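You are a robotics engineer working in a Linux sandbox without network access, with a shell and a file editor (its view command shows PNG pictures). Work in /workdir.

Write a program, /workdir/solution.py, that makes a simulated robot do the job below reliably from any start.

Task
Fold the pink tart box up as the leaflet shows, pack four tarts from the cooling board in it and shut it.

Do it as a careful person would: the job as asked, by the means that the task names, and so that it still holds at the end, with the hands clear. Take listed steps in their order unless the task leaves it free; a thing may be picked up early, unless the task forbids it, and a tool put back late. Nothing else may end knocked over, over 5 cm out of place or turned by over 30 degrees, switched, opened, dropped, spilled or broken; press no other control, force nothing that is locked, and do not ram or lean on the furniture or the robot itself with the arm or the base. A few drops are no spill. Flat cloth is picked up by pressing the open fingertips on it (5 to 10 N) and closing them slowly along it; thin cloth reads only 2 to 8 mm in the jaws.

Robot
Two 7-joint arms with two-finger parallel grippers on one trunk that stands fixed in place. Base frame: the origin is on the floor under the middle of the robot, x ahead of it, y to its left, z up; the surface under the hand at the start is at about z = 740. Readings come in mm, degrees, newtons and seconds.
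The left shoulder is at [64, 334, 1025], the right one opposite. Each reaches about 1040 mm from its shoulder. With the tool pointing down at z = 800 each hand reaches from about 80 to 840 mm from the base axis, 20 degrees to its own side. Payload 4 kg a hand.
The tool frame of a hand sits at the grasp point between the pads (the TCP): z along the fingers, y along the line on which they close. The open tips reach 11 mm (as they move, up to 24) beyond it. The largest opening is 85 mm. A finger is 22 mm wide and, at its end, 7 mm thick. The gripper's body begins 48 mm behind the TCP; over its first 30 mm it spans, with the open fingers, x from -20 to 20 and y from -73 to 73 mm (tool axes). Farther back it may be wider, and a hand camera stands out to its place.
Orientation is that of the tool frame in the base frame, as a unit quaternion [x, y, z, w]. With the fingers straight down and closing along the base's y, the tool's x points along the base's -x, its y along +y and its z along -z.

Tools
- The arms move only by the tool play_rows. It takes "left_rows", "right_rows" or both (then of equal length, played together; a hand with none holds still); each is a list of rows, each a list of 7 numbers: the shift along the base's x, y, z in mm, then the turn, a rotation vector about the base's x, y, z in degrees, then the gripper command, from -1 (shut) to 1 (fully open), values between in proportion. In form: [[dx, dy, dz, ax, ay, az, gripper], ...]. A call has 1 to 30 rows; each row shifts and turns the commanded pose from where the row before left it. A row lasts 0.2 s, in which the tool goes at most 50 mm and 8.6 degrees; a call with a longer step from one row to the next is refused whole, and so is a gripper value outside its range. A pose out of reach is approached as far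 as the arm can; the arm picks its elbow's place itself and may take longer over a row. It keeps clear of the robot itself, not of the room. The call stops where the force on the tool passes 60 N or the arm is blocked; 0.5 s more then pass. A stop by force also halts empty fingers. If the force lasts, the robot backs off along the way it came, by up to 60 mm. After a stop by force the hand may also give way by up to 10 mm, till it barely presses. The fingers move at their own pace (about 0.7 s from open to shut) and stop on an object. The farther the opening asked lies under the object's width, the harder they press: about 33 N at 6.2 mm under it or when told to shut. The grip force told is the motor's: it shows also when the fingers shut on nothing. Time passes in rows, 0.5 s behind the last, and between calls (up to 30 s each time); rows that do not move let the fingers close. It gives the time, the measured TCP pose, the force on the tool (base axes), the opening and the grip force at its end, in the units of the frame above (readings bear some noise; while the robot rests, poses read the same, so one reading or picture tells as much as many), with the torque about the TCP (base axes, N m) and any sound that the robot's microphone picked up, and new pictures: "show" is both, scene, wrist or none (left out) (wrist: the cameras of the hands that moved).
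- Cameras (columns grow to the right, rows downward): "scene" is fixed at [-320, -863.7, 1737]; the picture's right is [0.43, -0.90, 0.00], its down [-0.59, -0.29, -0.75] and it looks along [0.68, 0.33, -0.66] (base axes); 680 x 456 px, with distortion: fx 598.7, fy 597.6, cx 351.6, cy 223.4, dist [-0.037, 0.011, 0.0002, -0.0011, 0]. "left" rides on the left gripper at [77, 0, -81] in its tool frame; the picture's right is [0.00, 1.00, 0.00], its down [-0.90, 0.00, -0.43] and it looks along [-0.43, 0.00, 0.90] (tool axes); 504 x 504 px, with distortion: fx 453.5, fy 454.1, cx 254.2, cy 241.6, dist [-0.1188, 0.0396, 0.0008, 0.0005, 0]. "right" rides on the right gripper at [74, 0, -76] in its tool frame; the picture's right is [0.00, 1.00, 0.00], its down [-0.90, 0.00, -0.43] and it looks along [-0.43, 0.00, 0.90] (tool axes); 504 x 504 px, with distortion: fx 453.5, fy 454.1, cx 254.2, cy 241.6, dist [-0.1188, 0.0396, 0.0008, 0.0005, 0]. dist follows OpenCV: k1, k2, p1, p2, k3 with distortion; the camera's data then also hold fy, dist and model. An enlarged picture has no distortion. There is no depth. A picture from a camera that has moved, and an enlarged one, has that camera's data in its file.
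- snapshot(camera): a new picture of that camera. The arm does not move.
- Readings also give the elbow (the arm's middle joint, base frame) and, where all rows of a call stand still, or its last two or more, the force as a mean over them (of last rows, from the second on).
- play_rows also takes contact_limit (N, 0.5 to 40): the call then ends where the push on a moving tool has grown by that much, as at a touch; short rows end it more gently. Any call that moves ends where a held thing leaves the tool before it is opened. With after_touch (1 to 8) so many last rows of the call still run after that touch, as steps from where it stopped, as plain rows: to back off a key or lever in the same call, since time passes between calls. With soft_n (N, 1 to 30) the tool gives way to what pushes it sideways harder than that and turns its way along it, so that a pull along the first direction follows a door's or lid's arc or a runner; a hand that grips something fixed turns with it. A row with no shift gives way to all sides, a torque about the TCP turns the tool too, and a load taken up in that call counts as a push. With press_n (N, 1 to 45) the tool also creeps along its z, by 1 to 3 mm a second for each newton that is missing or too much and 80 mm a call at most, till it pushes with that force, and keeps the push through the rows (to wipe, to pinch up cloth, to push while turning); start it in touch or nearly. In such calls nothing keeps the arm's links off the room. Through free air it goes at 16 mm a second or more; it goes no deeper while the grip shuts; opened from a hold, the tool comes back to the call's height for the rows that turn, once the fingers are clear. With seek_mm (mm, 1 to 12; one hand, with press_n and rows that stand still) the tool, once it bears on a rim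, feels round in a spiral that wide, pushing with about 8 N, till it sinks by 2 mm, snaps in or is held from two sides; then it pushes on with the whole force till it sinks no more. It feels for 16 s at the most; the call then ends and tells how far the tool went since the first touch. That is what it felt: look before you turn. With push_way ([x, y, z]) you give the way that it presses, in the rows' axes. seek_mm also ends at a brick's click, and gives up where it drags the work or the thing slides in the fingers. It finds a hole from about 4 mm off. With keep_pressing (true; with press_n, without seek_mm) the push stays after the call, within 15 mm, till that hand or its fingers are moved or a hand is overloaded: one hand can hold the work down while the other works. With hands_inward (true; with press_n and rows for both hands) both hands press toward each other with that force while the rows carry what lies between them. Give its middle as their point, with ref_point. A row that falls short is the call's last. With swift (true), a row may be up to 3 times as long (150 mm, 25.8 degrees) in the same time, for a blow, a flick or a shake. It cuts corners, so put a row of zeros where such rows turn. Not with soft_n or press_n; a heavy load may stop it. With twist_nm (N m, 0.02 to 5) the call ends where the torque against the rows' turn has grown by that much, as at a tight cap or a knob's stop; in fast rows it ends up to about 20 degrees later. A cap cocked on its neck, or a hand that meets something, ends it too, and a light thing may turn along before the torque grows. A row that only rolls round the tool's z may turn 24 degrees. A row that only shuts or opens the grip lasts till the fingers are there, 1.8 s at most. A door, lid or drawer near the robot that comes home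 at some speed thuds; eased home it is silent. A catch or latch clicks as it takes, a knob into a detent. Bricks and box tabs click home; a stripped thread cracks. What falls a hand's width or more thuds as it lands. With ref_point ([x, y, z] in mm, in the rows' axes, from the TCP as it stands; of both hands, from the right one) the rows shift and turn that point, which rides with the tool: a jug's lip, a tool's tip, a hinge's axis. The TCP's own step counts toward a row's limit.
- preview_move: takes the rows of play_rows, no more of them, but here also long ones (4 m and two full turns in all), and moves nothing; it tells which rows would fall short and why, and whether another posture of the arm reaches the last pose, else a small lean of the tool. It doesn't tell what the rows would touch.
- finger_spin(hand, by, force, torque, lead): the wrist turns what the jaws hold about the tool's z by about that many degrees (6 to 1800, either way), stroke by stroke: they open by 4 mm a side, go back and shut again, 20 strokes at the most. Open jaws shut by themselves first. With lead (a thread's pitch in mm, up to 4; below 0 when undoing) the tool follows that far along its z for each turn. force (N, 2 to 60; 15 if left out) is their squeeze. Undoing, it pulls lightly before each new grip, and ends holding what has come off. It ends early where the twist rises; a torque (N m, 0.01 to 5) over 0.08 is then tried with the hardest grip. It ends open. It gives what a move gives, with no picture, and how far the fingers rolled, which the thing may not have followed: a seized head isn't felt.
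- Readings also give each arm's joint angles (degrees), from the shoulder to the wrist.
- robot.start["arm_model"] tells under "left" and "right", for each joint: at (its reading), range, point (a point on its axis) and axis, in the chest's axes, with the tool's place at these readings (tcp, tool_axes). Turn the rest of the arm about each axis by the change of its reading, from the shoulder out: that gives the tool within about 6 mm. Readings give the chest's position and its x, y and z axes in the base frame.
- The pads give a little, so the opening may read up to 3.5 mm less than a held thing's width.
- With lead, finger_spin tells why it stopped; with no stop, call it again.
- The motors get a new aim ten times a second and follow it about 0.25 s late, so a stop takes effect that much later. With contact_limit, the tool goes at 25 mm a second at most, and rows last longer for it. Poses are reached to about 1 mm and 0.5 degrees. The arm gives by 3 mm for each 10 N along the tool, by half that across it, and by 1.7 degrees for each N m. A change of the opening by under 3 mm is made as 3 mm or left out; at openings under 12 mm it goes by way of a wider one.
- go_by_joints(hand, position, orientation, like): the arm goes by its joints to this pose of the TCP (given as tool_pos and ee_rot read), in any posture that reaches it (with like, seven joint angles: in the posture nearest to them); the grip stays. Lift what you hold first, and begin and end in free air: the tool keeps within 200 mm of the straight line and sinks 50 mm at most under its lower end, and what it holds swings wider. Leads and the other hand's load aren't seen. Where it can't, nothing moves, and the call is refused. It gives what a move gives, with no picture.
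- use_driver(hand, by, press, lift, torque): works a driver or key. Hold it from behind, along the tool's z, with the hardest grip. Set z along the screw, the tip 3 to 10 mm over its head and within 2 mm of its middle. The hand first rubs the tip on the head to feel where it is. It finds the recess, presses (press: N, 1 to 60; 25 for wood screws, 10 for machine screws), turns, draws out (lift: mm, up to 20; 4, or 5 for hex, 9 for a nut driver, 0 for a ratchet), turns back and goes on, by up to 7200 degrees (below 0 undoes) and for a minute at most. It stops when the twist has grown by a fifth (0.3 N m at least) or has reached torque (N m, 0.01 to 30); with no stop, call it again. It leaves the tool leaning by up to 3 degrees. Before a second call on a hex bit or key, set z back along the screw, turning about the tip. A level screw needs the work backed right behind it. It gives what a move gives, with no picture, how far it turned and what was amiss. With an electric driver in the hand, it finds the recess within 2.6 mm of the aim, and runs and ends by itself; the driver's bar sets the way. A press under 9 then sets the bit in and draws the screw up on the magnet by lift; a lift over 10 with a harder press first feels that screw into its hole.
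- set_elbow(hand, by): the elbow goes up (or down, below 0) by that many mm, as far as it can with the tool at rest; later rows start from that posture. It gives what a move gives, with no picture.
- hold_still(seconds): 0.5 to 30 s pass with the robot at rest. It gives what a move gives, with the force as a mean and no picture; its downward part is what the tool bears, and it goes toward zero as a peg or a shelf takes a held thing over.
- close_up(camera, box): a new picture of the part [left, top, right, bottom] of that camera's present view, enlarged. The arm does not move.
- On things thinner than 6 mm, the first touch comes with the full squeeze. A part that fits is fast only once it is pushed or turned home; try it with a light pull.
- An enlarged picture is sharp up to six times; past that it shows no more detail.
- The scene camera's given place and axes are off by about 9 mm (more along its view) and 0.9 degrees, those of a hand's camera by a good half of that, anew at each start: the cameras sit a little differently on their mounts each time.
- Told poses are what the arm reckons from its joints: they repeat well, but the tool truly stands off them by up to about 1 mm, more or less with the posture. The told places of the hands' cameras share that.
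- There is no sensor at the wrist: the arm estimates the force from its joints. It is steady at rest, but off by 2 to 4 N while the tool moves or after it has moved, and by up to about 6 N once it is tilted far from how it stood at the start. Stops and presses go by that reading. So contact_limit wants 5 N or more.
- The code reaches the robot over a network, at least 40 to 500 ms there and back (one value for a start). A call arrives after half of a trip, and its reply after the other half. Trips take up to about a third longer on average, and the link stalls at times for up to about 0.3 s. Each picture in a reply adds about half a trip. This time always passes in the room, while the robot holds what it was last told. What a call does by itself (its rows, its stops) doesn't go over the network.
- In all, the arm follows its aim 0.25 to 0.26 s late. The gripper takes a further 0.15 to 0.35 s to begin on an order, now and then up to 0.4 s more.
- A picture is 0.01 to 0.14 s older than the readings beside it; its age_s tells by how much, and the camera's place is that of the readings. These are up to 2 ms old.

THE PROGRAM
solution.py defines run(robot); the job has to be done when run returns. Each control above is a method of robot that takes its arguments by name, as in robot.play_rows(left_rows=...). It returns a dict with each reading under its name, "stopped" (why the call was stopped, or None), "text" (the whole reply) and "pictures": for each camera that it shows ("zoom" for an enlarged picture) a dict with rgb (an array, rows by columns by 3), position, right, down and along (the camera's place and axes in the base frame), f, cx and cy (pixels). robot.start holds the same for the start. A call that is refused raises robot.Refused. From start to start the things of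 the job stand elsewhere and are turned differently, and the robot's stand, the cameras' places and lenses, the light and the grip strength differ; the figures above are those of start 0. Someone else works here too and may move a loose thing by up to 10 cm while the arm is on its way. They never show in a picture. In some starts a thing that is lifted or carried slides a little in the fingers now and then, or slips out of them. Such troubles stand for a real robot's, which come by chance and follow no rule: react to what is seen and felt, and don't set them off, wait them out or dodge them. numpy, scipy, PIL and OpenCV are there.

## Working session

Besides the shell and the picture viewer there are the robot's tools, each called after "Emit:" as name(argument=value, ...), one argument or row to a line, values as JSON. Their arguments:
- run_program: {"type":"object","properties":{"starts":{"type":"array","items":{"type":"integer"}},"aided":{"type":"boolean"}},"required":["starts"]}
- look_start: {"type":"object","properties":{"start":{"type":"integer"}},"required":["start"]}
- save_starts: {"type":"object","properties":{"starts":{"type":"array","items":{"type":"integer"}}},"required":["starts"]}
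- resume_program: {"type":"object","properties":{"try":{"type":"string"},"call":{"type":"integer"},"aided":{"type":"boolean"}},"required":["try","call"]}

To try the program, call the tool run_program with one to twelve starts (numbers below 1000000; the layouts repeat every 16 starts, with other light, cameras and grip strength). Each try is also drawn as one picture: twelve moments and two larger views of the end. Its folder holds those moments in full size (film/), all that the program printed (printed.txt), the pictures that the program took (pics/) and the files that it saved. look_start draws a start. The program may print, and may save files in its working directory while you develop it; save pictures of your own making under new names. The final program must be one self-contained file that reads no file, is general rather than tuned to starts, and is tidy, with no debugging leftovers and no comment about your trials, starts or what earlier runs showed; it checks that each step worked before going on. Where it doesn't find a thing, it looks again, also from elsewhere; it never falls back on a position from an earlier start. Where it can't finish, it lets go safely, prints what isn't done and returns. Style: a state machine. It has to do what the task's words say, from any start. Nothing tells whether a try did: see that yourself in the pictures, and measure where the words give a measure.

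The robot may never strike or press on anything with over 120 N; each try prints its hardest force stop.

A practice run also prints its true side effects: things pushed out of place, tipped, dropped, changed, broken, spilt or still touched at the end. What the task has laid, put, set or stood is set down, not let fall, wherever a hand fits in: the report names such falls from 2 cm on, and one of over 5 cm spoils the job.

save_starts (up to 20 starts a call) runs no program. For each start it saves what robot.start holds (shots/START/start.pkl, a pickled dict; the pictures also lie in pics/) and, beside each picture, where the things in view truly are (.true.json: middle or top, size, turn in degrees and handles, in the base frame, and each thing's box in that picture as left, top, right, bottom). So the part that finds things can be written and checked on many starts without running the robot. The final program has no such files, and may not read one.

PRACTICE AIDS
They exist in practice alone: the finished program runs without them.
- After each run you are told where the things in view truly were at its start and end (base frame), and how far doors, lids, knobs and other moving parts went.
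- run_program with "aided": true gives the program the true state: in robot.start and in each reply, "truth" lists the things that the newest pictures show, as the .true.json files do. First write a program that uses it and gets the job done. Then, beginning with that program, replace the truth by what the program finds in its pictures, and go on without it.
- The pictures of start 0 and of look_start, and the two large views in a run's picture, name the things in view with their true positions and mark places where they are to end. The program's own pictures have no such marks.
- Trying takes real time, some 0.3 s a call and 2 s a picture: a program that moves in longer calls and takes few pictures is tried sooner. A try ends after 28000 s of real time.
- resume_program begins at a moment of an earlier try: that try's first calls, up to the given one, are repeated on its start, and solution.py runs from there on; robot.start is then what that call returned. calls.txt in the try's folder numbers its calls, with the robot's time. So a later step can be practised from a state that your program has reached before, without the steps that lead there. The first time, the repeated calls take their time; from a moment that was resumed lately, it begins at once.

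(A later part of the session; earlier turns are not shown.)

```bash
cd /workdir && sed -n 470,1000p src/e_job.py
```

```text
        arm.move(box, [pinching(16, 18)] + [PAUSE] * 3)
        for z in (16, 9, 9, 9):
            for gap, rock in ((17, 6), (13, 10), (10, 0)):
                arm.move(box, [pinching(z, gap, rock)] + [PAUSE] * 3, step=3, swing=2)
            gap = max(arm.read('width'), 10)
            arm.move(box, [Pose(opening=gap + 5)] + [PAUSE] * 3)
            arm.move(box, [pinching(7, gap, 0, gap + 5), PAUSE], step=5)
            arm.move(box, [pinching(7, 10)] + [PAUSE] * 6)
            if arm.read('width') < FLAT_PINCH:
                break
        arm.move(box, [Pose(opening=13)] + [PAUSE] * 3)
        arm.move(box, [Pose(opening=35), PAUSE, PAUSE, shifted(pinching(7, 10, 0, 35), 20, 0, 70)])

    def seat_tabs(self):
        """Press on top of the front wall, which drives the tabs into their slots."""
        arm, box = self.left, self.box
        axes = arm.stance(box, [(0, -78, 47), (0, -78, 80)], (30, 24, 46), (0, -20, 20))
        seat = Pose(vec(0, -78, 47) - lowest_point(axes), axes, 0)
        arm.travel(box, shifted(seat, 0, 0, 30))
        arm.move(box, [seat])
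        arm.move(box, [PAUSE] * 10, press_n=14, push_way=[0, 0, -1])

    def swing_lid_over(self):
        """The left jaws steady the front wall while the right fingers push the lid over."""
        left, right, box = self.left, self.right, self.box
        places = (-60, 29), (-96, 29)
        pinch = jaws(*places, 44, self.lean_jaws([places], 44, 55, 61))
        self.approach(left, box, [shifted(pinch, 0, 0, 50), pinch])
        left.move(box, [pinch, Pose(opening=0), PAUSE])
        if not 5 < left.read('width') < 16:
            raise Failure('the front wall is not between the fingers')
        back, lid = self.state['back wall'], self.state['lid']
        right.travel(box, shifted(behind_lid(back - 8, lid), 0, 20, 130))
        right.move(box, [shifted(behind_lid(back - 8, lid), 0, 20, 0)])
        right.move(box, [behind_lid(angle, lid) for angle in np.linspace(back, 90, 12)], step=20)
        right.move(box, [behind_lid(90, angle) for angle in np.linspace(min(lid, 50), 50, 10)], step=15)
        left.move(box, [Pose(opening=24), PAUSE, PAUSE, backed(pinch, 50)._replace(opening=24)])
        right.move(box, [behind_lid(90, angle) for angle in (55, 59, 63)], step=10)
        self.state.update({'back wall': 90.0, 'lid': 60.0})

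    def tuck_lid_in(self):
        """The left jaws take the lid over from the right fingers, which then prop the back wall.
        They guide the flap behind the front wall and press the lid home."""
        left, right, box = self.left, self.right, self.box
        lean = self.lean_jaws([straddling(62, 16), straddling(81.5, -9), pressing(90, 8)], 35, 35, 47)
        first = jaws(*straddling(62, 16), 35, lean)
        beside = [backed(Pose(vec(x, -78, z), first.axes, 24), TIP) for x, z in ((112, 105), (108, 165))]
        left.move(box, beside + [backed(first, 60), PAUSE], step=25, swing=5)
        left.move(box, [backed(first, 10)])
        left.move(box, [first], step=8)
        axes = tool(15, 90)
        prop = Pose(vec(0, 84.5, 28) - axes @ vec(11, 0, tip_length(WIDE)), axes, WIDE)
        right.move(box, [shifted(behind_lid(90, 63), 0, 25, 40), Pose(prop.position + (-35, 45, 110))])
        right.travel(box, shifted(prop, 0, 45, 80))
        right.move(box, [shifted(prop, 0, 20, 0)])
        right.move(box, [prop], step=8)
        left.move(box, [jaws(*straddling(*at), 35, lean) for at in ((62, 4), (65, -9))] + [PAUSE], step=5)
        left.move(box, [jaws(*straddling(at, -9), 35, lean) for at in (70, 74, 78, 81.5)] + [PAUSE], step=6)
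        left.move(box, [jaws(*pressing(*at), 35, lean) for at in ((81.5, -5), (82, 8))] + [PAUSE],
                  step=6, swing=5)
        for angle in (86, 90):
            left.move(box, [jaws(*pressing(angle, 8), 35, lean), PAUSE, PAUSE], step=6)
        left.wait(5)
        left.rise(box, 110)
        right.move(box, [shifted(prop, 0, 25, 0), shifted(prop, 0, 25, 170)])
        self.state.update({'back wall': 88.0, 'lid': 91.0, 'flap': 86.0})

    # ---- tarts

    @staticmethod
    def tart_pose(top, axes, opening=None):
        """The pose that has the fingertips round a tart, low on its wall."""
        share = np.degrees(np.arccos(min(-axes[2, 2], 1))) / 45
        grip = vec(-3 * share, 0, tip_length(50) - 10.5 + 2.5 * share)
        return Pose(top - UP * 0.5 - axes @ grip, axes, opening)

    def finger_room(self, top, axes):
        """How far the open fingers round a tart stay from the box's walls and the other tarts."""
        fingers = top + np.outer((-38, 38), axes[:, 1])
        walls = np.abs((np.abs(self.box.from_base(fingers)[:, :2]) - (76, 79)).max(1)) - CARD
        others = [np.linalg.norm((fingers - other)[:, :2], axis=1) - TART_RADIUS for other in self.tarts
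                  if np.linalg.norm((other - top)[:2]) > TART_RADIUS]
        return np.min([walls, *others])

    def grasp(self, top):
        """The hand that reaches a tart with the least tilt and with room for its fingers, as
        (effort, arm, tool axes)."""
        options = []
        for arm, aside in itertools.product((self.right, self.left), range(-75, 91, 15)):
            toward = arm.homeward(BASE, top) + aside
            effort = (2 * (arm is self.left) + np.linalg.norm(top - arm.shoulder) / 200 + abs(aside) / 10
                      + 4 * max(13 - self.finger_room(top, tool(0, toward)), 0))
            for tilt in range(0, 55, 2):
                pose = self.tart_pose(top, tool(tilt, toward))
                strain = arm.strain(BASE, [pose, shifted(pose, 0, 0, 40)], 705)
                options.append((effort + tilt + strain, arm, pose.axes))
                if strain == 0:
                    break
        return min(options, key=lambda option: option[0])

    def sight_tart(self, arm, top):
        """The ray from the hand's camera to the tart that is nearest to this place."""
        view = self.picture(arm.side)
        seen = [found for _, found in find_tarts(view, top, 45)]
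        if not seen:
            raise Failure('the tart is no longer there')
        return view.eye, min(seen, key=lambda found: np.linalg.norm(found - top))

    def holding_at(self, top, axes):
        """The pose that has the held tart's top at this base frame place."""
        return Pose(top - axes @ self.in_hand, axes)

    def carry(self, *way, step=20):
        """Move the held tart's top through these base frame places with the tool in these axes."""
        poses = [self.holding_at(top, axes) for top, axes, _ in way]
        self.carrier.move(BASE, poses + [PAUSE], step, swing=6)

    def set_down(self, top, axes):
        arm = self.carrier
        self.carry(Pose(top + UP, axes), step=6)
        self.carrier = None
        arm.move(BASE, [Pose(opening=58), PAUSE, PAUSE])
        arm.rise(self.box, 130)

    def put_back(self):
        """Return the held tart to where it was taken from."""
        (position, axes, _), (source, source_axes, _) = self.carrier.pose(), self.source
        top, high = position + axes @ self.in_hand, self.state['z'] + HIGH_CARRY
        self.carry(Pose(vec(*top[:2], high), axes), Pose(vec(*source[:2], high), source_axes))
        self.set_down(source, source_axes)

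    def grip_tart(self, arm):
        """Close in short steps, to spare the pastry, and wait until the jaws have come to rest."""
        arm.move(BASE, [Pose(opening=opening) for opening in TART_GRIP] + [PAUSE, PAUSE])
        for _ in range(4):
            before = arm.read('width')
            arm.wait(0.7)
            if abs(arm.read('width') - before) < 0.7:
                return

    def check_load(self, arm):
        """If this hand carries a tart, check that it is still held and see where it sits."""
        if arm is not self.carrier:
            return
        view, (position, axes, _) = self.picture(arm.side), arm.pose()
        top = position + axes @ self.in_hand
        merit, found = max([(0, top)] + [seen for seen in find_tarts(view, top, 12, 1.0)
                                         if np.linalg.norm(seen[1] - top) < 14], key=lambda seen: seen[0])
        if merit < 0.68 and arm.read('finger_force') < 0.35:
            self.carrier = None
            arm.move(BASE, [Pose(opening=58), PAUSE])
            raise Failure('the tart is not in the fingers')
        self.in_hand = (found - position) @ axes

    # ---- states

    def find_box(self):
        """Look for the blank in the scene picture, adding views of the right hand until it shows."""
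        self.stand_aside()
        views = []
        for spot in (None, (560, -450), (620, -100), (620, 200), (400, -650)):
            if spot is not None:
                views.append(self.picture_of(self.right, vec(*spot, self.state['z']), 520, tilt=35))
            scene = self.picture('scene')
            self.state.update(x=600.0, y=-200.0, yaw=0.0)
            if self.sight.locate([scene, *views], 560, range(0, 360, 4)) > 0.45:
                return 'survey' if self.table is None else 'place_box'
        raise Failure('the box was not found')

    def survey(self):
        """Feel the table's height through the blank, calibrate the right camera and map the table."""
        arm = self.right
        view = self.picture_of(arm, self.box.to_base((30, 70, 0)), 470)
        if self.sight.locate([view], 140, range(-40, 41, 2)) < 0.45:
            raise Failure('the box is not where it was seen')
        box, axes = self.box, self.upright(self.box, [(20, 55, 0), (20, 55, 60)])
        spot = Pose(vec(20, 55, CARD) - lowest_point(axes), axes, 0)
        arm.travel(box, shifted(spot, 0, 0, 50))
        arm.touches(box, shifted(spot, 0, 0, -40), 7, step=3)
        self.state['z'] = self.probe(box, arm.pose(box)._replace(opening=0)) - CARD
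        arm.rise(box, 120)
        views = [self.picture_of(arm, box.to_base((x, y, 0)), distance, roll) for x, y, distance, roll in (
            (0, 0, 310, 75), (40, -170, 450, 0), (30, 70, 470, 0), (40, 260, 450, 0), (0, 110, 310, -75))]
        self.calibrate_on(views, 15)
        for nearer in (0, 150, 250):
            if nearer:
                spot = self.box.origin + heading(arm.homeward(BASE, self.box.origin)) * nearer
                views.append(self.picture_of(arm, spot, 450, tilt=10))
            table = Table(self.sight, views)
            if table.support > 65:
                self.table = table
                return 'place_box'
        raise Failure("the table's edge was not found")

    def place_box(self):
        """Push the box, looking before each push, until its right side overhangs the table."""
        arm = self.right
        self.stand_aside()
        for count in range(16):
            view = self.picture_of(arm, self.box.to_base((0, 55, 0)), 400)
            if not self.sight.track(view):
                raise Failure('the box was lost while it was pushed')
            pusher = Pusher(self.sight, self.table, arm)
            along = abs(pusher.place[0].imag - pusher.goal)
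            if self.placed_within(6 + count / 3) and along < 14 + 2 * count:
                return self.after_placing
            push = pusher.plan()
            frame = Frame((*self.table.frame.origin[:2], self.state['z']), self.table.frame.yaw)
            start = Pose(push.start - lowest_point(push.axes), push.axes, 0)
            arm.travel(frame, shifted(start, 0, 0, 70))
            z = self.touch_table(frame, start) - 0.7 if push.start[0] < 0 else -7
            end = shifted(start, *(push.direction * push.length + UP * z))
            arm.move(frame, [shifted(start, 0, 0, z)])
            arm.move(frame, [end, PAUSE], step=8)
            arm.move(frame, [shifted(end, *(-10 * push.direction + UP * lift)) for lift in (1, 70)])
            self.state['x'], self.state['y'], _ = frame.to_base(push.result[0])
            self.state['yaw'] = frame.yaw + push.result[1]
        raise Failure('the box could not be pushed to the edge')

    def calibrate(self):
        """Fit both hand cameras' mounts to the blank in the postures that the job uses."""
        views = [self.picture_of(self.right, self.box.to_base((0, y, 0)), 300, roll, 10)
                 for y, roll in ((110, -75), (-20, 75), (0, -30))]
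        self.park(self.right)
        for y in (-50, 40):
            self.left.travel(self.box, self.station(self.left, y))
            views.append(self.picture('left'))
        self.park(self.left)
        self.calibrate_on(views, 3)
        return 'fold_right_side'

    def fold_right_side(self):
        self.hold(self.right, -25, 20, 8, 180)
        self.look(self.left, -20)
        self.fold('right side', self.left, -20, self.lift_from_below)
        return 'fold_left_side'

    def fold_left_side(self):
        self.hold(self.left, 10, -58, 38, -36)
        self.look(self.right, 0)
        self.fold('left side', self.right, 0, self.lift_by_edge)
        return 'fold_back_ears'

    def fold_back_ears(self):
        self.hold(self.left, 10, -58, 38, -36)
        for ear in ('left back ear', 'right back ear'):
            self.fold(ear, self.right, 20, self.swing_ear)
        return 'fold_front_ears'

    def fold_front_ears(self):
        """Swing the ears in with the hand that reaches them, and set the sides upright."""
        if self.left.strain(self.box, [Pose(vec(-120, -115, 45), tool())]) == 0:
            arm = self.left
            self.hold(self.right, 0, 58, 28, 90)
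        else:
            arm = self.right
            self.hold(self.left, 0, 58, 39, 18)
        self.look(arm, -20)
        for ear in ('left front ear', 'right front ear'):
            self.fold(ear, arm, -20, self.swing_ear)
        for side in ('left side', 'right side') * 2:
            if self.state[side] < 87:
                with self.working_on(arm, -20, {side: range(70, 100, 2)}):
                    self.push_upright(arm, side)
        return 'roll_front'

    def roll_front(self):
        """Raise the front wall, roll the inner wall over the ears and latch its tabs."""
        arm = self.left
        self.hold(self.right, 0, 45, 14, 125)
        self.look(arm, -60)
        if self.state['front wall'] < 44:
            with self.working_on(arm, -60, {'front wall': range(0, 90, 2)}):
                self.raise_wall('front wall', 4)
        if self.state['front wall'] < 44:
            raise Failure('the front wall did not rise')
        curls = {'front wall': range(18, 91, 6), 'wall top': (0, 26, 54, 80),
                 'inner wall': range(-28, 101, 32)}
        with self.working_on(arm, -40, curls):
            lean = self.lean_jaws(ROLL_WAY, 20, 30, 42)
            self.roll_inner_wall(lean)
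            self.pinch_inner_wall(lean)
            self.seat_tabs()
            self.state.update(LATCHED)
        if self.state['front wall'] < 83 or arm.clicks < 2:
            self.sight.unsure = [curls]
            raise Failure('the tabs did not click into their slots')
        self.state.update(LATCHED)
        return 'fold_back_wall'

    def fold_back_wall(self):
        self.hold(self.right, -20, -25, 8, 180)
        self.look(self.left, 110)
        with self.working_on(self.left, 110, {'back wall': range(70)}):
            self.raise_wall('back wall', 1)
        if self.state['back wall'] < 12:
            raise Failure('the back wall did not rise')
        return 'fold_lid'

    def fold_lid(self):
        """The left hand lays the back wall and the lid flat and holds them, while the right one
        folds the left wing and the flap."""
        self.hold(self.right, -20, -25, 8, 180)
        arm, box, radius = self.left, self.box, 88
        axes = arm.stance(box, [(5, 170, 0), (5, 110, 110), (65, 104, 140)], (40, 34, 52), (-5, -30, 10))
        way = [Pose(vec(5, 81.5, CARD) + vec(0, *cos_sin(angle)) * radius - lowest_point(axes), axes, 0)
               for angle in np.linspace(75, 0, 11)]
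        self.approach(arm, box, [shifted(way[0], 60, 0, 50), *way[::5]])
        arm.move(box, way[:1])
        arm.move(box, way[1:-1], step=12)
        self.press_down(arm, way[-1])
        self.state['back wall'] = self.state['lid'] = 0.0
        self.right.rise(box, 200)
        self.look(self.right, 200)
        self.fold('left wing', self.right, 200, self.lift_by_edge)
        self.fold('flap', self.right, 275, self.lift_by_edge)
        self.state.update({'back wall': 7.0, 'lid': -9.0})
        return 'fold_right_wing'

    def fold_right_wing(self):
        self.hold(self.right, -20, 215, 8, 180)
        self.look(self.left, 190)
        self.fold('right wing', self.left, 190, self.lift_from_below)
        return 'raise_lid'

    def raise_lid(self):
        """Set the back wall's crease, so that the lid stays off the table."""
        self.hold(self.right, -20, -25, 8, 180)
        self.look(self.left, 110)
        with self.working_on(self.left, 80, {'back wall': range(70)}):
            self.raise_wall('back wall', 5)
        if self.state['back wall'] < 25:
            raise Failure('the lid did not stay up')
        return 'check_box'

    def check_box(self):
        """See which places in the box are filled, and choose the next one. A tart that lies across
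        two places is moved first."""
        self.park(self.left)
        view = self.look(self.right, 0)
        if not self.placed_within(35):
            raise Astray('the box has left its place at the edge')
        self.tarts = [top for _, top in find_tarts(view, self.box.to_base((0, 0, CARD + TART_TOP)), 60)]
        inside = [top for top in map(self.box.from_base, self.tarts) if np.abs(top[:2]).max() < 66]
        inside.sort(key=lambda top: min(np.linalg.norm(slot - top) for slot in SLOTS))
        self.packed = len(inside)

        def free_of(tops):
            return [slot for slot in SLOTS if all(np.linalg.norm(slot - top) > 52 for top in tops)]

        piled = any(np.linalg.norm(a - b) < 47 for a, b in itertools.combinations(inside, 2))
        if not piled and len(inside) >= 4:
            return 'shut_lid'
        if not piled and len(inside) + len(free_of(inside)) >= 4:
            self.slot = free_of(inside)[0]
            return 'find_tart'
        stray = inside.pop()
        self.tart = self.box.to_base(stray)
        self.slot = min(free_of(inside) or SLOTS, key=lambda slot: np.linalg.norm(slot - stray))
        return 'pick_tart'

    def find_tart(self):
        """Choose a tart. The nearest is kept for the last place, where the tool cannot lean."""
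        level = UP * (BOARD + TART_TOP)
        middle = self.box.origin + level

        def outside(view):
            tops = [top for _, top in find_tarts(view, middle, 600, 2.0)]
            return [top for top in tops if np.abs(self.box.from_base(top)[:2]).max() > 90]

        def guesses():
            if self.board is not None:
                yield self.board
            self.park(self.right)
            yield from outside(self.picture('scene'))[:2]
            yield from self.box.to_base(level + [(-40, -300, 0), (-220, -260, 0), (-220, -60, 0)])

        for guess in guesses():
            self.tarts = outside(self.picture_of(self.right, guess, 420, tilt=20))
            if self.tarts:
                tops = sorted(self.tarts, key=lambda top: self.grasp(top)[0])
                self.board, self.tart = np.mean(tops, 0), tops[min(1, len(tops) - 1)]
                return 'pick_tart'
        raise Failure('no tart was found')

    def pick_tart(self):
        """Fix the tart's place from two views and check it in a third before gripping it."""
        top, rays = self.tart, []
        _, arm, axes = self.grasp(top)
        opening = 70 if self.finger_room(top, axes) > 12 else 61
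        self.park(arm.other)
        for side in (-55, 0):
            pose = backed(self.tart_pose(top, axes, opening), 80)
            self.approach(arm, BASE, [shifted(pose, *(axes[:, 1] * side + UP * 25)), backed(pose, -80)])
            eye, top = self.sight_tart(arm, top)
            rays.append((eye, unit(top - eye)))
        top, gap = nearest_to(rays)
        if gap > 2.5 or not -4 < top[2] - self.state['z'] - TART_TOP < BOARD + 13:
            raise Failure('the tart moved while it was looked at')
        pose = self.tart_pose(top, axes, opening)
        arm.move(BASE, [shifted(pose, 0, 0, 30), PAUSE])
        if np.linalg.norm(self.sight_tart(arm, top)[1] - top) > 6:
            raise Failure('the tart moved while the hand came down')
        if arm.touches(BASE, pose, 6):
            raise Failure('the fingers came down on something')
        self.grip_tart(arm)
        self.carrier, self.source, self.in_hand = arm, Pose(top, axes), (top - pose.position) @ axes
        self.carry(Pose(vec(*top[:2], self.state['z'] + LOW_CARRY), axes), step=10)
        self.check_load(arm)
        return 'place_tart'

    def place_tart(self):
        """Carry the tart low to the box, lift it over the wall and set it down in its place."""
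        arm, box, slot = self.carrier, self.box, self.slot
        here = arm.pose(box)
        top = here.position + here.axes @ self.in_hand
        lean = 45 if slot[0] * slot[1] > 0 else bearing(-slot)
        axes = turn(UP * wrap(lean + 180 - bearing(here.axes[:, 0]))) @ here.axes
        shares = np.linspace(0, 1, 200)
        line = top + shares[:, None] * (slot - top)
        gate = line[np.argmax(np.abs(line[:, :2]).max(1) < 118)]
        spin = turn_vector(axes @ here.axes.T)
        self.carry(Pose(box.to_base((*gate[:2], LOW_CARRY)), box.axes @ turn(spin / 2) @ here.axes))
        self.check_load(arm)
        self.carry(Pose(box.to_base((*gate[:2], HIGH_CARRY)), box.axes @ turn(spin / 2) @ here.axes),
                   Pose(box.to_base((*slot[:2], HIGH_CARRY)), box.axes @ axes))
        self.check_load(arm)
        if arm.touches(BASE, self.holding_at(box.to_base(slot + UP * 25), box.axes @ axes), 6):
            raise Failure('the tart met something on its way into the box')
        self.set_down(box.to_base(slot), box.axes @ axes)
        return 'check_box'

    def shut_lid(self):
        """Swing the lid over and tuck it in; the next state checks that it stays shut."""
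        if self.sight.unsure:
            self.look(self.right, 0)
            if not self.placed_within(35):
                raise Astray('the box has left its place at the edge')
        self.park(self.right)
        self.sight.unsure = [{'back wall': range(12, 93, 4), 'lid': range(-12, 97, 4)}]
        self.swing_lid_over()
        self.tuck_lid_in()
        return 'stow_box'

    def stow_box(self):
        """Check that the lid stays shut, and push the box wholly onto the table."""
        arm = self.left
        self.park(self.right)
        for _ in range(4):
            self.look(arm, 0)
            if self.state['back wall'] < 82 or self.state['back wall'] + self.state['lid'] < 176:
                raise Failure('the lid is not shut')
            box, lack = self.box, 90 - min(self.edge_at(-84), self.edge_at(84))
            if lack < 9:
                return 'done'
            y = np.clip(self.edge_at(-84) - self.edge_at(84), -30, 30)
            axes = arm.stance(box, [(78 - lack, y, 23), (110, y, 80)], (50, 46, 56), (0, -15, 15))
            wall = Crease((76.4, y, CARD / 2), (1, 0, 0), UP, 44).touch(axes, 90, 23)._replace(opening=0)
            self.approach(arm, box, [shifted(wall, 25, 0, 60), wall, shifted(wall, -lack, 0, 0)])
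            arm.move(box, [shifted(wall, 12, 0, 0)])
            arm.move(box, [shifted(wall, -lack, 0, 0), PAUSE], step=6)
            arm.move(box, [shifted(wall, 15 - lack, 0, 0), shifted(wall, 25 - lack, 0, 70)])
            self.state['x'], self.state['y'], _ = box.to_base((-lack, 0, 0))
        raise Failure('the box could not be pushed back from the edge')

    # ---- the machine

    def withdraw(self, arm):
        """Set down what a hand holds and take it out of the work."""
        arm.settle()
        if arm is self.carrier:
            self.put_back()
        elif not arm.holding:
            if 3 < arm.read('width') < 25:
                arm.move(BASE, [Pose(opening=32), PAUSE])
            if arm.pose(self.box).position[2] < 120:
                arm.move(BASE, [backed(Pose(arm.position, arm.axes), 60)], step=15)
        arm.rise(self.box, 200)

    def make_room(self, arm):
        """Move a hand that is in free air away from the other one."""
        arm.settle()
        if arm.pose(self.box).position[2] > 120:
            away = unit((arm.position - arm.other.position) * (1, 1, 0))
            arm.move(BASE, [Pose(arm.position + 100 * away)])

    def recover(self):
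        """Take both hands out of the work, the holding one last, and then park them."""
        arms = sorted((self.left, self.right), key=lambda arm: arm.holding is not None)
        actions = [(self.withdraw, arm) for arm in arms]
        if self.table is not None:
            actions += [(self.park, self.right), (self.park, self.left)]
        for action, arm in actions:
            for hindered in (False, True):
                try:
                    if hindered:
                        self.make_room(arm.other)
                    action(arm)
                    break
                except (Failure, self.robot.Refused) as failure:
                    print(f'While letting go: {failure}')

    def step(self, state):
        """Do one state and return the name of the next."""
        return getattr(self, state)()

    def run(self, state='find_box'):
        """Go from state to state; give up when one of them fails four times with no tart gained."""
        failures, reached = Counter(), 0
        while state != 'done':
            if state in GOALS:
                reached = list(GOALS).index(state)
            try:
                state = self.step(state)
            except (Failure, self.robot.Refused) as failure:
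                print(f'{state}: {failure}')
                failures[state, self.packed] += 1
                self.recover()
                if failures[state, self.packed] > 3:
                    print('Not done:', ', '.join(list(GOALS.values())[reached:]))
                    return
                if isinstance(failure, Astray):
                    self.after_placing, state = state, 'place_box'
                else:
                    state = AGAIN.get(state, state)
        self.recover()


def run(robot):
    Job(robot).run()
```

Emit:
run_program(
  starts=[244,245,246,247,248,249,250,251,252,253,254,255],
)

```text
start 244: the program ran to its end; ended at 1002 s after 555 calls; force stops 0; side effects: none; picture: runs/102_start244/film.png
truly, at the start (base frame, mm): pink tart box middle [597.0, -400.0, 741.0], turned 146.0 degrees; tart middle [779.0, -252.0, 759.0], turned -81.0 degrees; pink tart box inside top [596.0, -401.0, 743.0], turned 146.0 degrees; tart middle [815.0, -327.0, 759.0], turned -44.0 degrees; tart middle [743.0, -177.0, 759.0], turned -118.0 degrees; tart middle [707.0, -102.0, 759.0], turned -155.0 degrees; pink tart box lid middle [484.0, -566.0, 741.0], turned to 0.0 degrees (shut 90.0, open 0.0); pink tart box left lid wing middle [556.0, -618.0, 741.0], turned to 0.0 degrees (shut 90.0, open 0.0); pink tart box lid flap middle [432.0, -643.0, 741.0], turned to 0.0 degrees (shut 90.0, open 0.0); pink tart box right lid wing middle [409.0, -519.0, 741.0], turned to 0.0 degrees (shut 90.0, open 0.0); pink tart box back wall middle [539.0, -485.0, 741.0], turned to -0.0 degrees (shut 90.0, open 0.0); pink tart box left back ear middle [621.0, -540.0, 741.0], turned to 0.0 degrees (shut 90.0, open 0.0); pink tart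 box right back ear middle [459.0, -430.0, 741.0], turned to 0.0 degrees (shut 90.0, open 0.0); crate end middle [287.0, -731.0, 810.0], turned -135.0 degrees; tart box leaflet middle [754.0, -706.0, 873.0], turned -119.0 degrees; pink tart box left side middle [679.0, -455.0, 741.0], turned to 0.0 degrees (shut 90.0, open 0.0)
truly, at the end (base frame, mm): pink tart box middle [523.0, -317.0, 741.0], turned 135.0 degrees; pink tart box inside top [522.0, -318.0, 743.0], turned 135.0 degrees; pink tart box right side middle [469.0, -262.0, 763.0], turned to 89.7 degrees (shut 90.0, open 0.0); pink tart box right lid wing middle [470.0, -269.0, 767.0], turned to 93.2 degrees (shut 90.0, open 0.0); pink tart box wall top middle [579.0, -261.0, 785.0], turned to 81.9 degrees (shut 90.0, open 0.0); pink tart box right back ear middle [431.0, -335.0, 763.0], turned to 89.3 degrees (shut 90.0, open 0.0); pink tart box lid flap middle [573.0, -267.0, 766.0], turned to 86.1 degrees (shut 90.0, open 0.0); pink tart box inner wall middle [576.0, -264.0, 764.0], turned to 97.0 degrees (shut 90.0, open 0.0); pink tart box front wall middle [581.0, -259.0, 763.0], turned to 89.4 degrees (shut 90.0, open 0.0); pink tart box lid middle [518.0, -322.0, 784.0], turned to 93.5 degrees (shut 90.0, open 0.0); pink tart box back wall middle [465.0, -375.0, 763.0], turned to 87.1 degrees (shut 90.0, open 0.0); pink tart box left back ear middle [504.0, -409.0, 763.0], turned to 89.3 degrees (shut 90.0, open 0.0); pink tart box left lid wing middle [570.0, -370.0, 767.0], turned to 95.5 degrees (shut 90.0, open 0.0); crate end middle [287.0, -731.0, 810.0], turned -135.0 degrees; pink tart box left side middle [577.0, -371.0, 763.0], turned to 89.8 degrees (shut 90.0, open 0.0); crate end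 middle [260.0, -758.0, 810.0], turned -135.0 degrees
truly, parts that move: pink tart box lid turns from 90 (shut) to 0 (open) degrees: 0 at the start, -2.4 to 93.5 on the way, 93.5 at the end; pink tart box left lid wing turns from 90 (shut) to 0 (open) degrees: 0 at the start, 0 to 163.6 on the way, 95.5 at the end; pink tart box lid flap turns from 90 (shut) to 0 (open) degrees: 0 at the start, 0 to 125.9 on the way, 86.1 at the end; pink tart box right lid wing turns from 90 (shut) to 0 (open) degrees: 0 at the start, 0 to 160.4 on the way, 93.2 at the end; pink tart box back wall turns from 90 (shut) to 0 (open) degrees: -0 at the start, -0 to 90.6 on the way, 87.1 at the end; pink tart box left back ear turns from 90 (shut) to 0 (open) degrees: 0 at the start, -67.1 to 157.5 on the way, 89.3 at the end; pink tart box right back ear turns from 90 (shut) to 0 (open) degrees: 0 at the start, -63.2 to 154.8 on the way, 89.3 at the end; pink tart box left side turns from 90 (shut) to 0 (open) degrees: 0 at the start, -0.1 to 157.2 on the way, 89.8 at the end

start 245: the program ran to its end; ended at 1048 s after 606 calls; force stops 1, the hardest at 60 N; side effects: none; picture: runs/102_start245/film.png
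truly, at the start (base frame, mm): pink tart box middle [600.0, -334.0, 741.0], turned 124.0 degrees; tart middle [875.0, -315.0, 759.0], turned 29.0 degrees; pink tart box inside top [599.0, -335.0, 743.0], turned 124.0 degrees; tart middle [834.0, -242.0, 759.0], turned 66.0 degrees; tart middle [794.0, -170.0, 759.0], turned 103.0 degrees; tart middle [753.0, -98.0, 759.0], turned 140.0 degrees; pink tart box left lid wing middle [480.0, -522.0, 741.0], turned to 0.0 degrees (shut 90.0, open 0.0); pink tart box left back ear middle [570.0, -473.0, 741.0], turned to 0.0 degrees (shut 90.0, open 0.0); pink tart box lid middle [433.0, -447.0, 741.0], turned to 0.0 degrees (shut 90.0, open 0.0); pink tart box back wall middle [514.0, -392.0, 741.0], turned to -0.0 degrees (shut 90.0, open 0.0); pink tart box lid flap middle [356.0, -499.0, 741.0], turned to 0.0 degrees (shut 90.0, open 0.0); tart box leaflet middle [741.0, -587.0, 873.0], turned -142.0 degrees; crate end middle [322.0, -696.0, 810.0], turned -135.0 degrees; pink tart box right lid wing middle [381.0, -375.0, 741.0], turned to 0.0 degrees (shut 90.0, open 0.0); pink tart box left side middle [655.0, -416.0, 741.0], turned to 0.0 degrees (shut 90.0, open 0.0); pink tart box right back ear middle [460.0, -311.0, 741.0], turned to 0.0 degrees (shut 90.0, open 0.0)
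truly, at the end (base frame, mm): pink tart box middle [547.0, -289.0, 741.0], turned 135.0 degrees; pink tart box inside top [545.0, -290.0, 743.0], turned 135.0 degrees; pink tart box right side middle [493.0, -235.0, 763.0], turned to 89.6 degrees (shut 90.0, open 0.0); pink tart box right lid wing middle [494.0, -242.0, 768.0], turned to 93.8 degrees (shut 90.0, open 0.0); pink tart box wall top middle [602.0, -234.0, 785.0], turned to 81.1 degrees (shut 90.0, open 0.0); pink tart box right back ear middle [454.0, -307.0, 763.0], turned to 89.3 degrees (shut 90.0, open 0.0); pink tart box lid flap middle [596.0, -240.0, 767.0], turned to 86.3 degrees (shut 90.0, open 0.0); pink tart box inner wall middle [600.0, -236.0, 764.0], turned to 97.8 degrees (shut 90.0, open 0.0); pink tart box front wall middle [605.0, -231.0, 763.0], turned to 89.4 degrees (shut 90.0, open 0.0); pink tart box lid middle [541.0, -294.0, 784.0], turned to 93.1 degrees (shut 90.0, open 0.0); pink tart box back wall middle [488.0, -347.0, 763.0], turned to 87.1 degrees (shut 90.0, open 0.0); pink tart box left back ear middle [528.0, -381.0, 763.0], turned to 89.3 degrees (shut 90.0, open 0.0); crate end middle [322.0, -696.0, 810.0], turned -135.0 degrees; pink tart box left lid wing middle [593.0, -342.0, 768.0], turned to 95.9 degrees (shut 90.0, open 0.0); pink tart box left side middle [601.0, -343.0, 763.0], turned to 89.8 degrees (shut 90.0, open 0.0); crate end middle [296.0, -723.0, 810.0], turned -135.0 degrees
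truly, parts that move: pink tart box left lid wing turns from 90 (shut) to 0 (open) degrees: 0 at the start, 0 to 163.1 on the way, 95.9 at the end; pink tart box left back ear turns from 90 (shut) to 0 (open) degrees: 0 at the start, -67.9 to 157.4 on the way, 89.3 at the end; pink tart box lid turns from 90 (shut) to 0 (open) degrees: 0 at the start, -2.5 to 93.1 on the way, 93.1 at the end; pink tart box back wall turns from 90 (shut) to 0 (open) degrees: -0 at the start, -0 to 90.6 on the way, 87.1 at the end; pink tart box lid flap turns from 90 (shut) to 0 (open) degrees: 0 at the start, 0 to 109.1 on the way, 86.3 at the end; pink tart box right lid wing turns from 90 (shut) to 0 (open) degrees: 0 at the start, -0.1 to 159.4 on the way, 93.8 at the end; pink tart box left side turns from 90 (shut) to 0 (open) degrees: 0 at the start, -0.1 to 157.3 on the way, 89.8 at the end; pink tart box right back ear turns from 90 (shut) to 0 (open) degrees: 0 at the start, -60.1 to 155.2 on the way, 89.3 at the end
fold_right_side: the left arm stopped: stopped in row 22 (right hand): the force on the tool passed its limit at 60 N (the readings are from after the stop); the commanded pose is now the measured one
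fold_right_wing: the box has left its place at the edge

start 246: the program ran to its end; ended at 1081 s after 514 calls; force stops 0; side effects: none; picture: runs/102_start246/film.png
truly, at the start (base frame, mm): pink tart box middle [612.0, -343.0, 741.0], turned 134.0 degrees; tart middle [917.0, -282.0, 759.0], turned -81.0 degrees; pink tart box inside top [610.0, -344.0, 743.0], turned 134.0 degrees; tart middle [882.0, -207.0, 759.0], turned -118.0 degrees; tart middle [953.0, -357.0, 759.0], turned -44.0 degrees; tart middle [846.0, -132.0, 759.0], turned -155.0 degrees; pink tart box lid middle [467.0, -483.0, 741.0], turned to 0.0 degrees (shut 90.0, open 0.0); pink tart box right lid wing middle [403.0, -421.0, 741.0], turned to 0.0 degrees (shut 90.0, open 0.0); pink tart box back wall middle [537.0, -415.0, 741.0], turned to -0.0 degrees (shut 90.0, open 0.0); pink tart box left lid wing middle [526.0, -548.0, 741.0], turned to 0.0 degrees (shut 90.0, open 0.0); pink tart box lid flap middle [399.0, -547.0, 741.0], turned to 0.0 degrees (shut 90.0, open 0.0); pink tart box right back ear middle [470.0, -344.0, 741.0], turned to 0.0 degrees (shut 90.0, open 0.0); pink tart box left back ear middle [606.0, -484.0, 741.0], turned to 0.0 degrees (shut 90.0, open 0.0); crate end middle [393.0, -696.0, 810.0], turned -135.0 degrees; pink tart box right side middle [543.0, -272.0, 741.0], turned to 0.0 degrees (shut 90.0, open 0.0); pink tart box left side middle [680.0, -413.0, 741.0], turned to 0.0 degrees (shut 90.0, open 0.0)
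truly, at the end (base frame, mm): pink tart box middle [595.0, -316.0, 741.0], turned 136.0 degrees; pink tart box inside top [594.0, -317.0, 743.0], turned 136.0 degrees; pink tart box right side middle [540.0, -263.0, 763.0], turned to 89.7 degrees (shut 90.0, open 0.0); pink tart box right lid wing middle [541.0, -270.0, 766.0], turned to 93.8 degrees (shut 90.0, open 0.0); pink tart box wall top middle [650.0, -259.0, 785.0], turned to 82.9 degrees (shut 90.0, open 0.0); pink tart box inner wall middle [647.0, -262.0, 764.0], turned to 96.1 degrees (shut 90.0, open 0.0); pink tart box right back ear middle [503.0, -336.0, 763.0], turned to 89.3 degrees (shut 90.0, open 0.0); pink tart box lid flap middle [644.0, -265.0, 764.0], turned to 85.4 degrees (shut 90.0, open 0.0); pink tart box front wall middle [652.0, -257.0, 763.0], turned to 89.4 degrees (shut 90.0, open 0.0); pink tart box lid middle [591.0, -321.0, 783.0], turned to 94.2 degrees (shut 90.0, open 0.0); pink tart box back wall middle [538.0, -375.0, 763.0], turned to 87.2 degrees (shut 90.0, open 0.0); pink tart box left back ear middle [579.0, -408.0, 763.0], turned to 89.3 degrees (shut 90.0, open 0.0); crate end middle [393.0, -696.0, 810.0], turned -135.0 degrees; crate end middle [366.0, -723.0, 810.0], turned -135.0 degrees; pink tart box left lid wing middle [643.0, -368.0, 766.0], turned to 96.3 degrees (shut 90.0, open 0.0); pink tart box left side middle [651.0, -369.0, 763.0], turned to 89.8 degrees (shut 90.0, open 0.0)
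truly, parts that move: pink tart box lid turns from 90 (shut) to 0 (open) degrees: 0 at the start, -2.5 to 94.2 on the way, 94.2 at the end; pink tart box right lid wing turns from 90 (shut) to 0 (open) degrees: 0 at the start, 0 to 158.6 on the way, 93.8 at the end; pink tart box back wall turns from 90 (shut) to 0 (open) degrees: -0 at the start, -0 to 90.6 on the way, 87.2 at the end; pink tart box left lid wing turns from 90 (shut) to 0 (open) degrees: 0 at the start, 0 to 162.7 on the way, 96.3 at the end; pink tart box lid flap turns from 90 (shut) to 0 (open) degrees: 0 at the start, 0 to 105.7 on the way, 85.4 at the end; pink tart box right back ear turns from 90 (shut) to 0 (open) degrees: 0 at the start, -61.7 to 156.8 on the way, 89.3 at the end; pink tart box left back ear turns from 90 (shut) to 0 (open) degrees: 0 at the start, -64.5 to 157.7 on the way, 89.3 at the end; pink tart box right side turns from 90 (shut) to 0 (open) degrees: 0 at the start, 0 to 155.2 on the way, 89.7 at the end

start 247: the program ran to its end; ended at 888 s after 543 calls; force stops 0; side effects: none; picture: runs/102_start247/film.png
truly, at the start (base frame, mm): pink tart box middle [636.0, -464.0, 741.0], turned 134.0 degrees; tart middle [897.0, -195.0, 759.0], turned 99.0 degrees; pink tart box inside top [635.0, -465.0, 743.0], turned 134.0 degrees; tart middle [733.0, -220.0, 759.0], turned 173.0 degrees; tart middle [815.0, -207.0, 759.0], turned 136.0 degrees; tart middle [651.0, -232.0, 759.0], turned -150.0 degrees; pink tart box right back ear middle [494.0, -465.0, 741.0], turned to 0.0 degrees (shut 90.0, open 0.0); pink tart box right lid wing middle [427.0, -542.0, 741.0], turned to 0.0 degrees (shut 90.0, open 0.0); pink tart box back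 wall middle [561.0, -536.0, 741.0], turned to -0.0 degrees (shut 90.0, open 0.0); pink tart box right side middle [568.0, -393.0, 741.0], turned to 0.0 degrees (shut 90.0, open 0.0); pink tart box lid middle [491.0, -604.0, 741.0], turned to 0.0 degrees (shut 90.0, open 0.0); pink tart box lid flap middle [423.0, -668.0, 741.0], turned to 0.0 degrees (shut 90.0, open 0.0); pink tart box left lid wing middle [550.0, -669.0, 741.0], turned to 0.0 degrees (shut 90.0, open 0.0); pink tart box left back ear middle [630.0, -606.0, 741.0], turned to 0.0 degrees (shut 90.0, open 0.0); pink tart box right front ear middle [644.0, -321.0, 741.0], turned to -0.0 degrees (shut 90.0, open 0.0); pink tart box left side middle [704.0, -535.0, 741.0], turned to 0.0 degrees (shut 90.0, open 0.0)
truly, at the end (base frame, mm): pink tart box middle [492.0, -418.0, 741.0], turned 135.0 degrees; pink tart box inside top [491.0, -419.0, 743.0], turned 135.0 degrees; pink tart box right side middle [438.0, -364.0, 763.0], turned to 90.3 degrees (shut 90.0, open 0.0); pink tart box right lid wing middle [439.0, -371.0, 768.0], turned to 93.5 degrees (shut 90.0, open 0.0); pink tart box wall top middle [547.0, -362.0, 785.0], turned to 83.2 degrees (shut 90.0, open 0.0); pink tart box lid flap middle [542.0, -368.0, 768.0], turned to 86.6 degrees (shut 90.0, open 0.0); pink tart box right back ear middle [400.0, -437.0, 763.0], turned to 89.4 degrees (shut 90.0, open 0.0); pink tart box inner wall middle [545.0, -365.0, 764.0], turned to 95.8 degrees (shut 90.0, open 0.0); pink tart box front wall middle [550.0, -360.0, 763.0], turned to 89.4 degrees (shut 90.0, open 0.0); pink tart box lid middle [487.0, -423.0, 785.0], turned to 92.8 degrees (shut 90.0, open 0.0); pink tart box back wall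 middle [434.0, -477.0, 763.0], turned to 87.0 degrees (shut 90.0, open 0.0); crate end middle [322.0, -767.0, 810.0], turned -135.0 degrees; crate end middle [296.0, -793.0, 810.0], turned -135.0 degrees; pink tart box left lid wing middle [539.0, -471.0, 768.0], turned to 95.5 degrees (shut 90.0, open 0.0); cross divider middle [269.0, -820.0, 781.0], turned -135.0 degrees; pink tart box left side middle [547.0, -472.0, 763.0], turned to 90.1 degrees (shut 90.0, open 0.0)
truly, parts that move: pink tart box right back ear turns from 90 (shut) to 0 (open) degrees: 0 at the start, -60.2 to 152.9 on the way, 89.4 at the end; pink tart box right lid wing turns from 90 (shut) to 0 (open) degrees: 0 at the start, 0 to 159.2 on the way, 93.5 at the end; pink tart box back wall turns from 90 (shut) to 0 (open) degrees: -0 at the start, -0.1 to 90.6 on the way, 87 at the end; pink tart box right side turns from 90 (shut) to 0 (open) degrees: 0 at the start, 0 to 155.2 on the way, 90.3 at the end; pink tart box lid turns from 90 (shut) to 0 (open) degrees: 0 at the start, -2.4 to 92.8 on the way, 92.8 at the end; pink tart box lid flap turns from 90 (shut) to 0 (open) degrees: 0 at the start, 0 to 107.2 on the way, 86.6 at the end; pink tart box left lid wing turns from 90 (shut) to 0 (open) degrees: 0 at the start, 0 to 162.5 on the way, 95.5 at the end; pink tart box left back ear turns from 90 (shut) to 0 (open) degrees: 0 at the start, -67.7 to 155.8 on the way, 89.3 at the end

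start 248: the program ran to its end; ended at 1075 s after 545 calls; force stops 0; side effects: none; picture: runs/102_start248/film.png
truly, at the start (base frame, mm): pink tart box middle [576.0, -472.0, 741.0], turned 136.0 degrees; tart middle [826.0, -357.0, 759.0], turned 78.0 degrees; pink tart box inside top [574.0, -474.0, 743.0], turned 136.0 degrees; tart middle [881.0, -419.0, 759.0], turned 41.0 degrees; tart middle [772.0, -294.0, 759.0], turned 115.0 degrees; tart middle [717.0, -232.0, 759.0], turned 152.0 degrees; pink tart box lid middle [436.0, -617.0, 741.0], turned to 0.0 degrees (shut 90.0, open 0.0); pink tart box back wall middle [504.0, -547.0, 741.0], turned to -0.0 degrees (shut 90.0, open 0.0); pink tart box left lid wing middle [498.0, -681.0, 741.0], turned to 0.0 degrees (shut 90.0, open 0.0); pink tart box right lid wing middle [370.0, -558.0, 741.0], turned to 0.0 degrees (shut 90.0, open 0.0); pink tart box left back ear middle [575.0, -614.0, 741.0], turned to 0.0 degrees (shut 90.0, open 0.0); pink tart box right back ear middle [434.0, -478.0, 741.0], turned to 0.0 degrees (shut 90.0, open 0.0); pink tart box lid flap middle [371.0, -685.0, 741.0], turned to 0.0 degrees (shut 90.0, open 0.0); crate end middle [287.0, -731.0, 810.0], turned -135.0 degrees; pink tart box left side middle [646.0, -540.0, 741.0], turned to 0.0 degrees (shut 90.0, open 0.0); pink tart box right side middle [505.0, -404.0, 741.0], turned to 0.0 degrees (shut 90.0, open 0.0)
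truly, at the end (base frame, mm): pink tart box middle [511.0, -333.0, 741.0], turned 134.0 degrees; pink tart box inside top [509.0, -334.0, 743.0], turned 134.0 degrees; pink tart box right side middle [457.0, -278.0, 763.0], turned to 90.2 degrees (shut 90.0, open 0.0); pink tart box right lid wing middle [458.0, -285.0, 768.0], turned to 94.2 degrees (shut 90.0, open 0.0); pink tart box wall top middle [567.0, -278.0, 785.0], turned to 82.8 degrees (shut 90.0, open 0.0); pink tart box right back ear middle [418.0, -350.0, 763.0], turned to 89.4 degrees (shut 90.0, open 0.0); pink tart box lid flap middle [561.0, -284.0, 768.0], turned to 86.7 degrees (shut 90.0, open 0.0); pink tart box inner wall middle [564.0, -281.0, 764.0], turned to 96.2 degrees (shut 90.0, open 0.0); pink tart box lid middle [505.0, -338.0, 785.0], turned to 92.7 degrees (shut 90.0, open 0.0); pink tart box front wall middle [569.0, -276.0, 763.0], turned to 89.4 degrees (shut 90.0, open 0.0); pink tart box back wall middle [451.0, -390.0, 763.0], turned to 87.0 degrees (shut 90.0, open 0.0); crate end middle [287.0, -731.0, 810.0], turned -135.0 degrees; pink tart box left lid wing middle [556.0, -386.0, 768.0], turned to 95.9 degrees (shut 90.0, open 0.0); pink tart box left side middle [564.0, -388.0, 763.0], turned to 90.0 degrees (shut 90.0, open 0.0); crate end middle [260.0, -758.0, 810.0], turned -135.0 degrees; cross divider middle [233.0, -785.0, 781.0], turned -135.0 degrees
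truly, parts that move: pink tart box lid turns from 90 (shut) to 0 (open) degrees: 0 at the start, -2.5 to 92.7 on the way, 92.7 at the end; pink tart box back wall turns from 90 (shut) to 0 (open) degrees: -0 at the start, -0 to 90.6 on the way, 87 at the end; pink tart box left lid wing turns from 90 (shut) to 0 (open) degrees: 0 at the start, 0 to 163.9 on the way, 95.9 at the end; pink tart box right lid wing turns from 90 (shut) to 0 (open) degrees: 0 at the start, 0 to 159.3 on the way, 94.2 at the end; pink tart box left back ear turns from 90 (shut) to 0 (open) degrees: 0 at the start, -68.5 to 158.2 on the way, 89.3 at the end; pink tart box right back ear turns from 90 (shut) to 0 (open) degrees: 0 at the start, -61 to 154.9 on the way, 89.4 at the end; pink tart box lid flap turns from 90 (shut) to 0 (open) degrees: 0 at the start, 0 to 106.7 on the way, 86.7 at the end; pink tart box left side turns from 90 (shut) to 0 (open) degrees: 0 at the start, -0.1 to 157.4 on the way, 90 at the end

start 249: the program ran to its end; ended at 1103 s after 530 calls; force stops 0; side effects: none; picture: runs/102_start249/film.png
truly, at the start (base frame, mm): pink tart box middle [602.0, -534.0, 741.0], turned 83.0 degrees; tart middle [844.0, -305.0, 759.0], turned -88.0 degrees; pink tart box inside top [601.0, -534.0, 743.0], turned 83.0 degrees; tart middle [792.0, -147.0, 759.0], turned -162.0 degrees; tart middle [818.0, -226.0, 759.0], turned -125.0 degrees; tart middle [870.0, -383.0, 759.0], turned -51.0 degrees; pink tart box left back ear middle [488.0, -619.0, 741.0], turned to 0.0 degrees (shut 90.0, open 0.0); pink tart box left lid wing middle [389.0, -597.0, 741.0], turned to 0.0 degrees (shut 90.0, open 0.0); pink tart box back wall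 middle [500.0, -521.0, 741.0], turned to -0.0 degrees (shut 90.0, open 0.0); pink tart box lid middle [403.0, -509.0, 741.0], turned to 0.0 degrees (shut 90.0, open 0.0); pink tart box left side middle [590.0, -632.0, 741.0], turned to 0.0 degrees (shut 90.0, open 0.0); crate end middle [322.0, -767.0, 810.0], turned -135.0 degrees; pink tart box lid flap middle [310.0, -498.0, 741.0], turned to 0.0 degrees (shut 90.0, open 0.0); pink tart box right back ear middle [513.0, -424.0, 741.0], turned to 0.0 degrees (shut 90.0, open 0.0); pink tart box right lid wing middle [411.0, -421.0, 741.0], turned to 0.0 degrees (shut 90.0, open 0.0); crate end middle [296.0, -793.0, 810.0], turned -135.0 degrees
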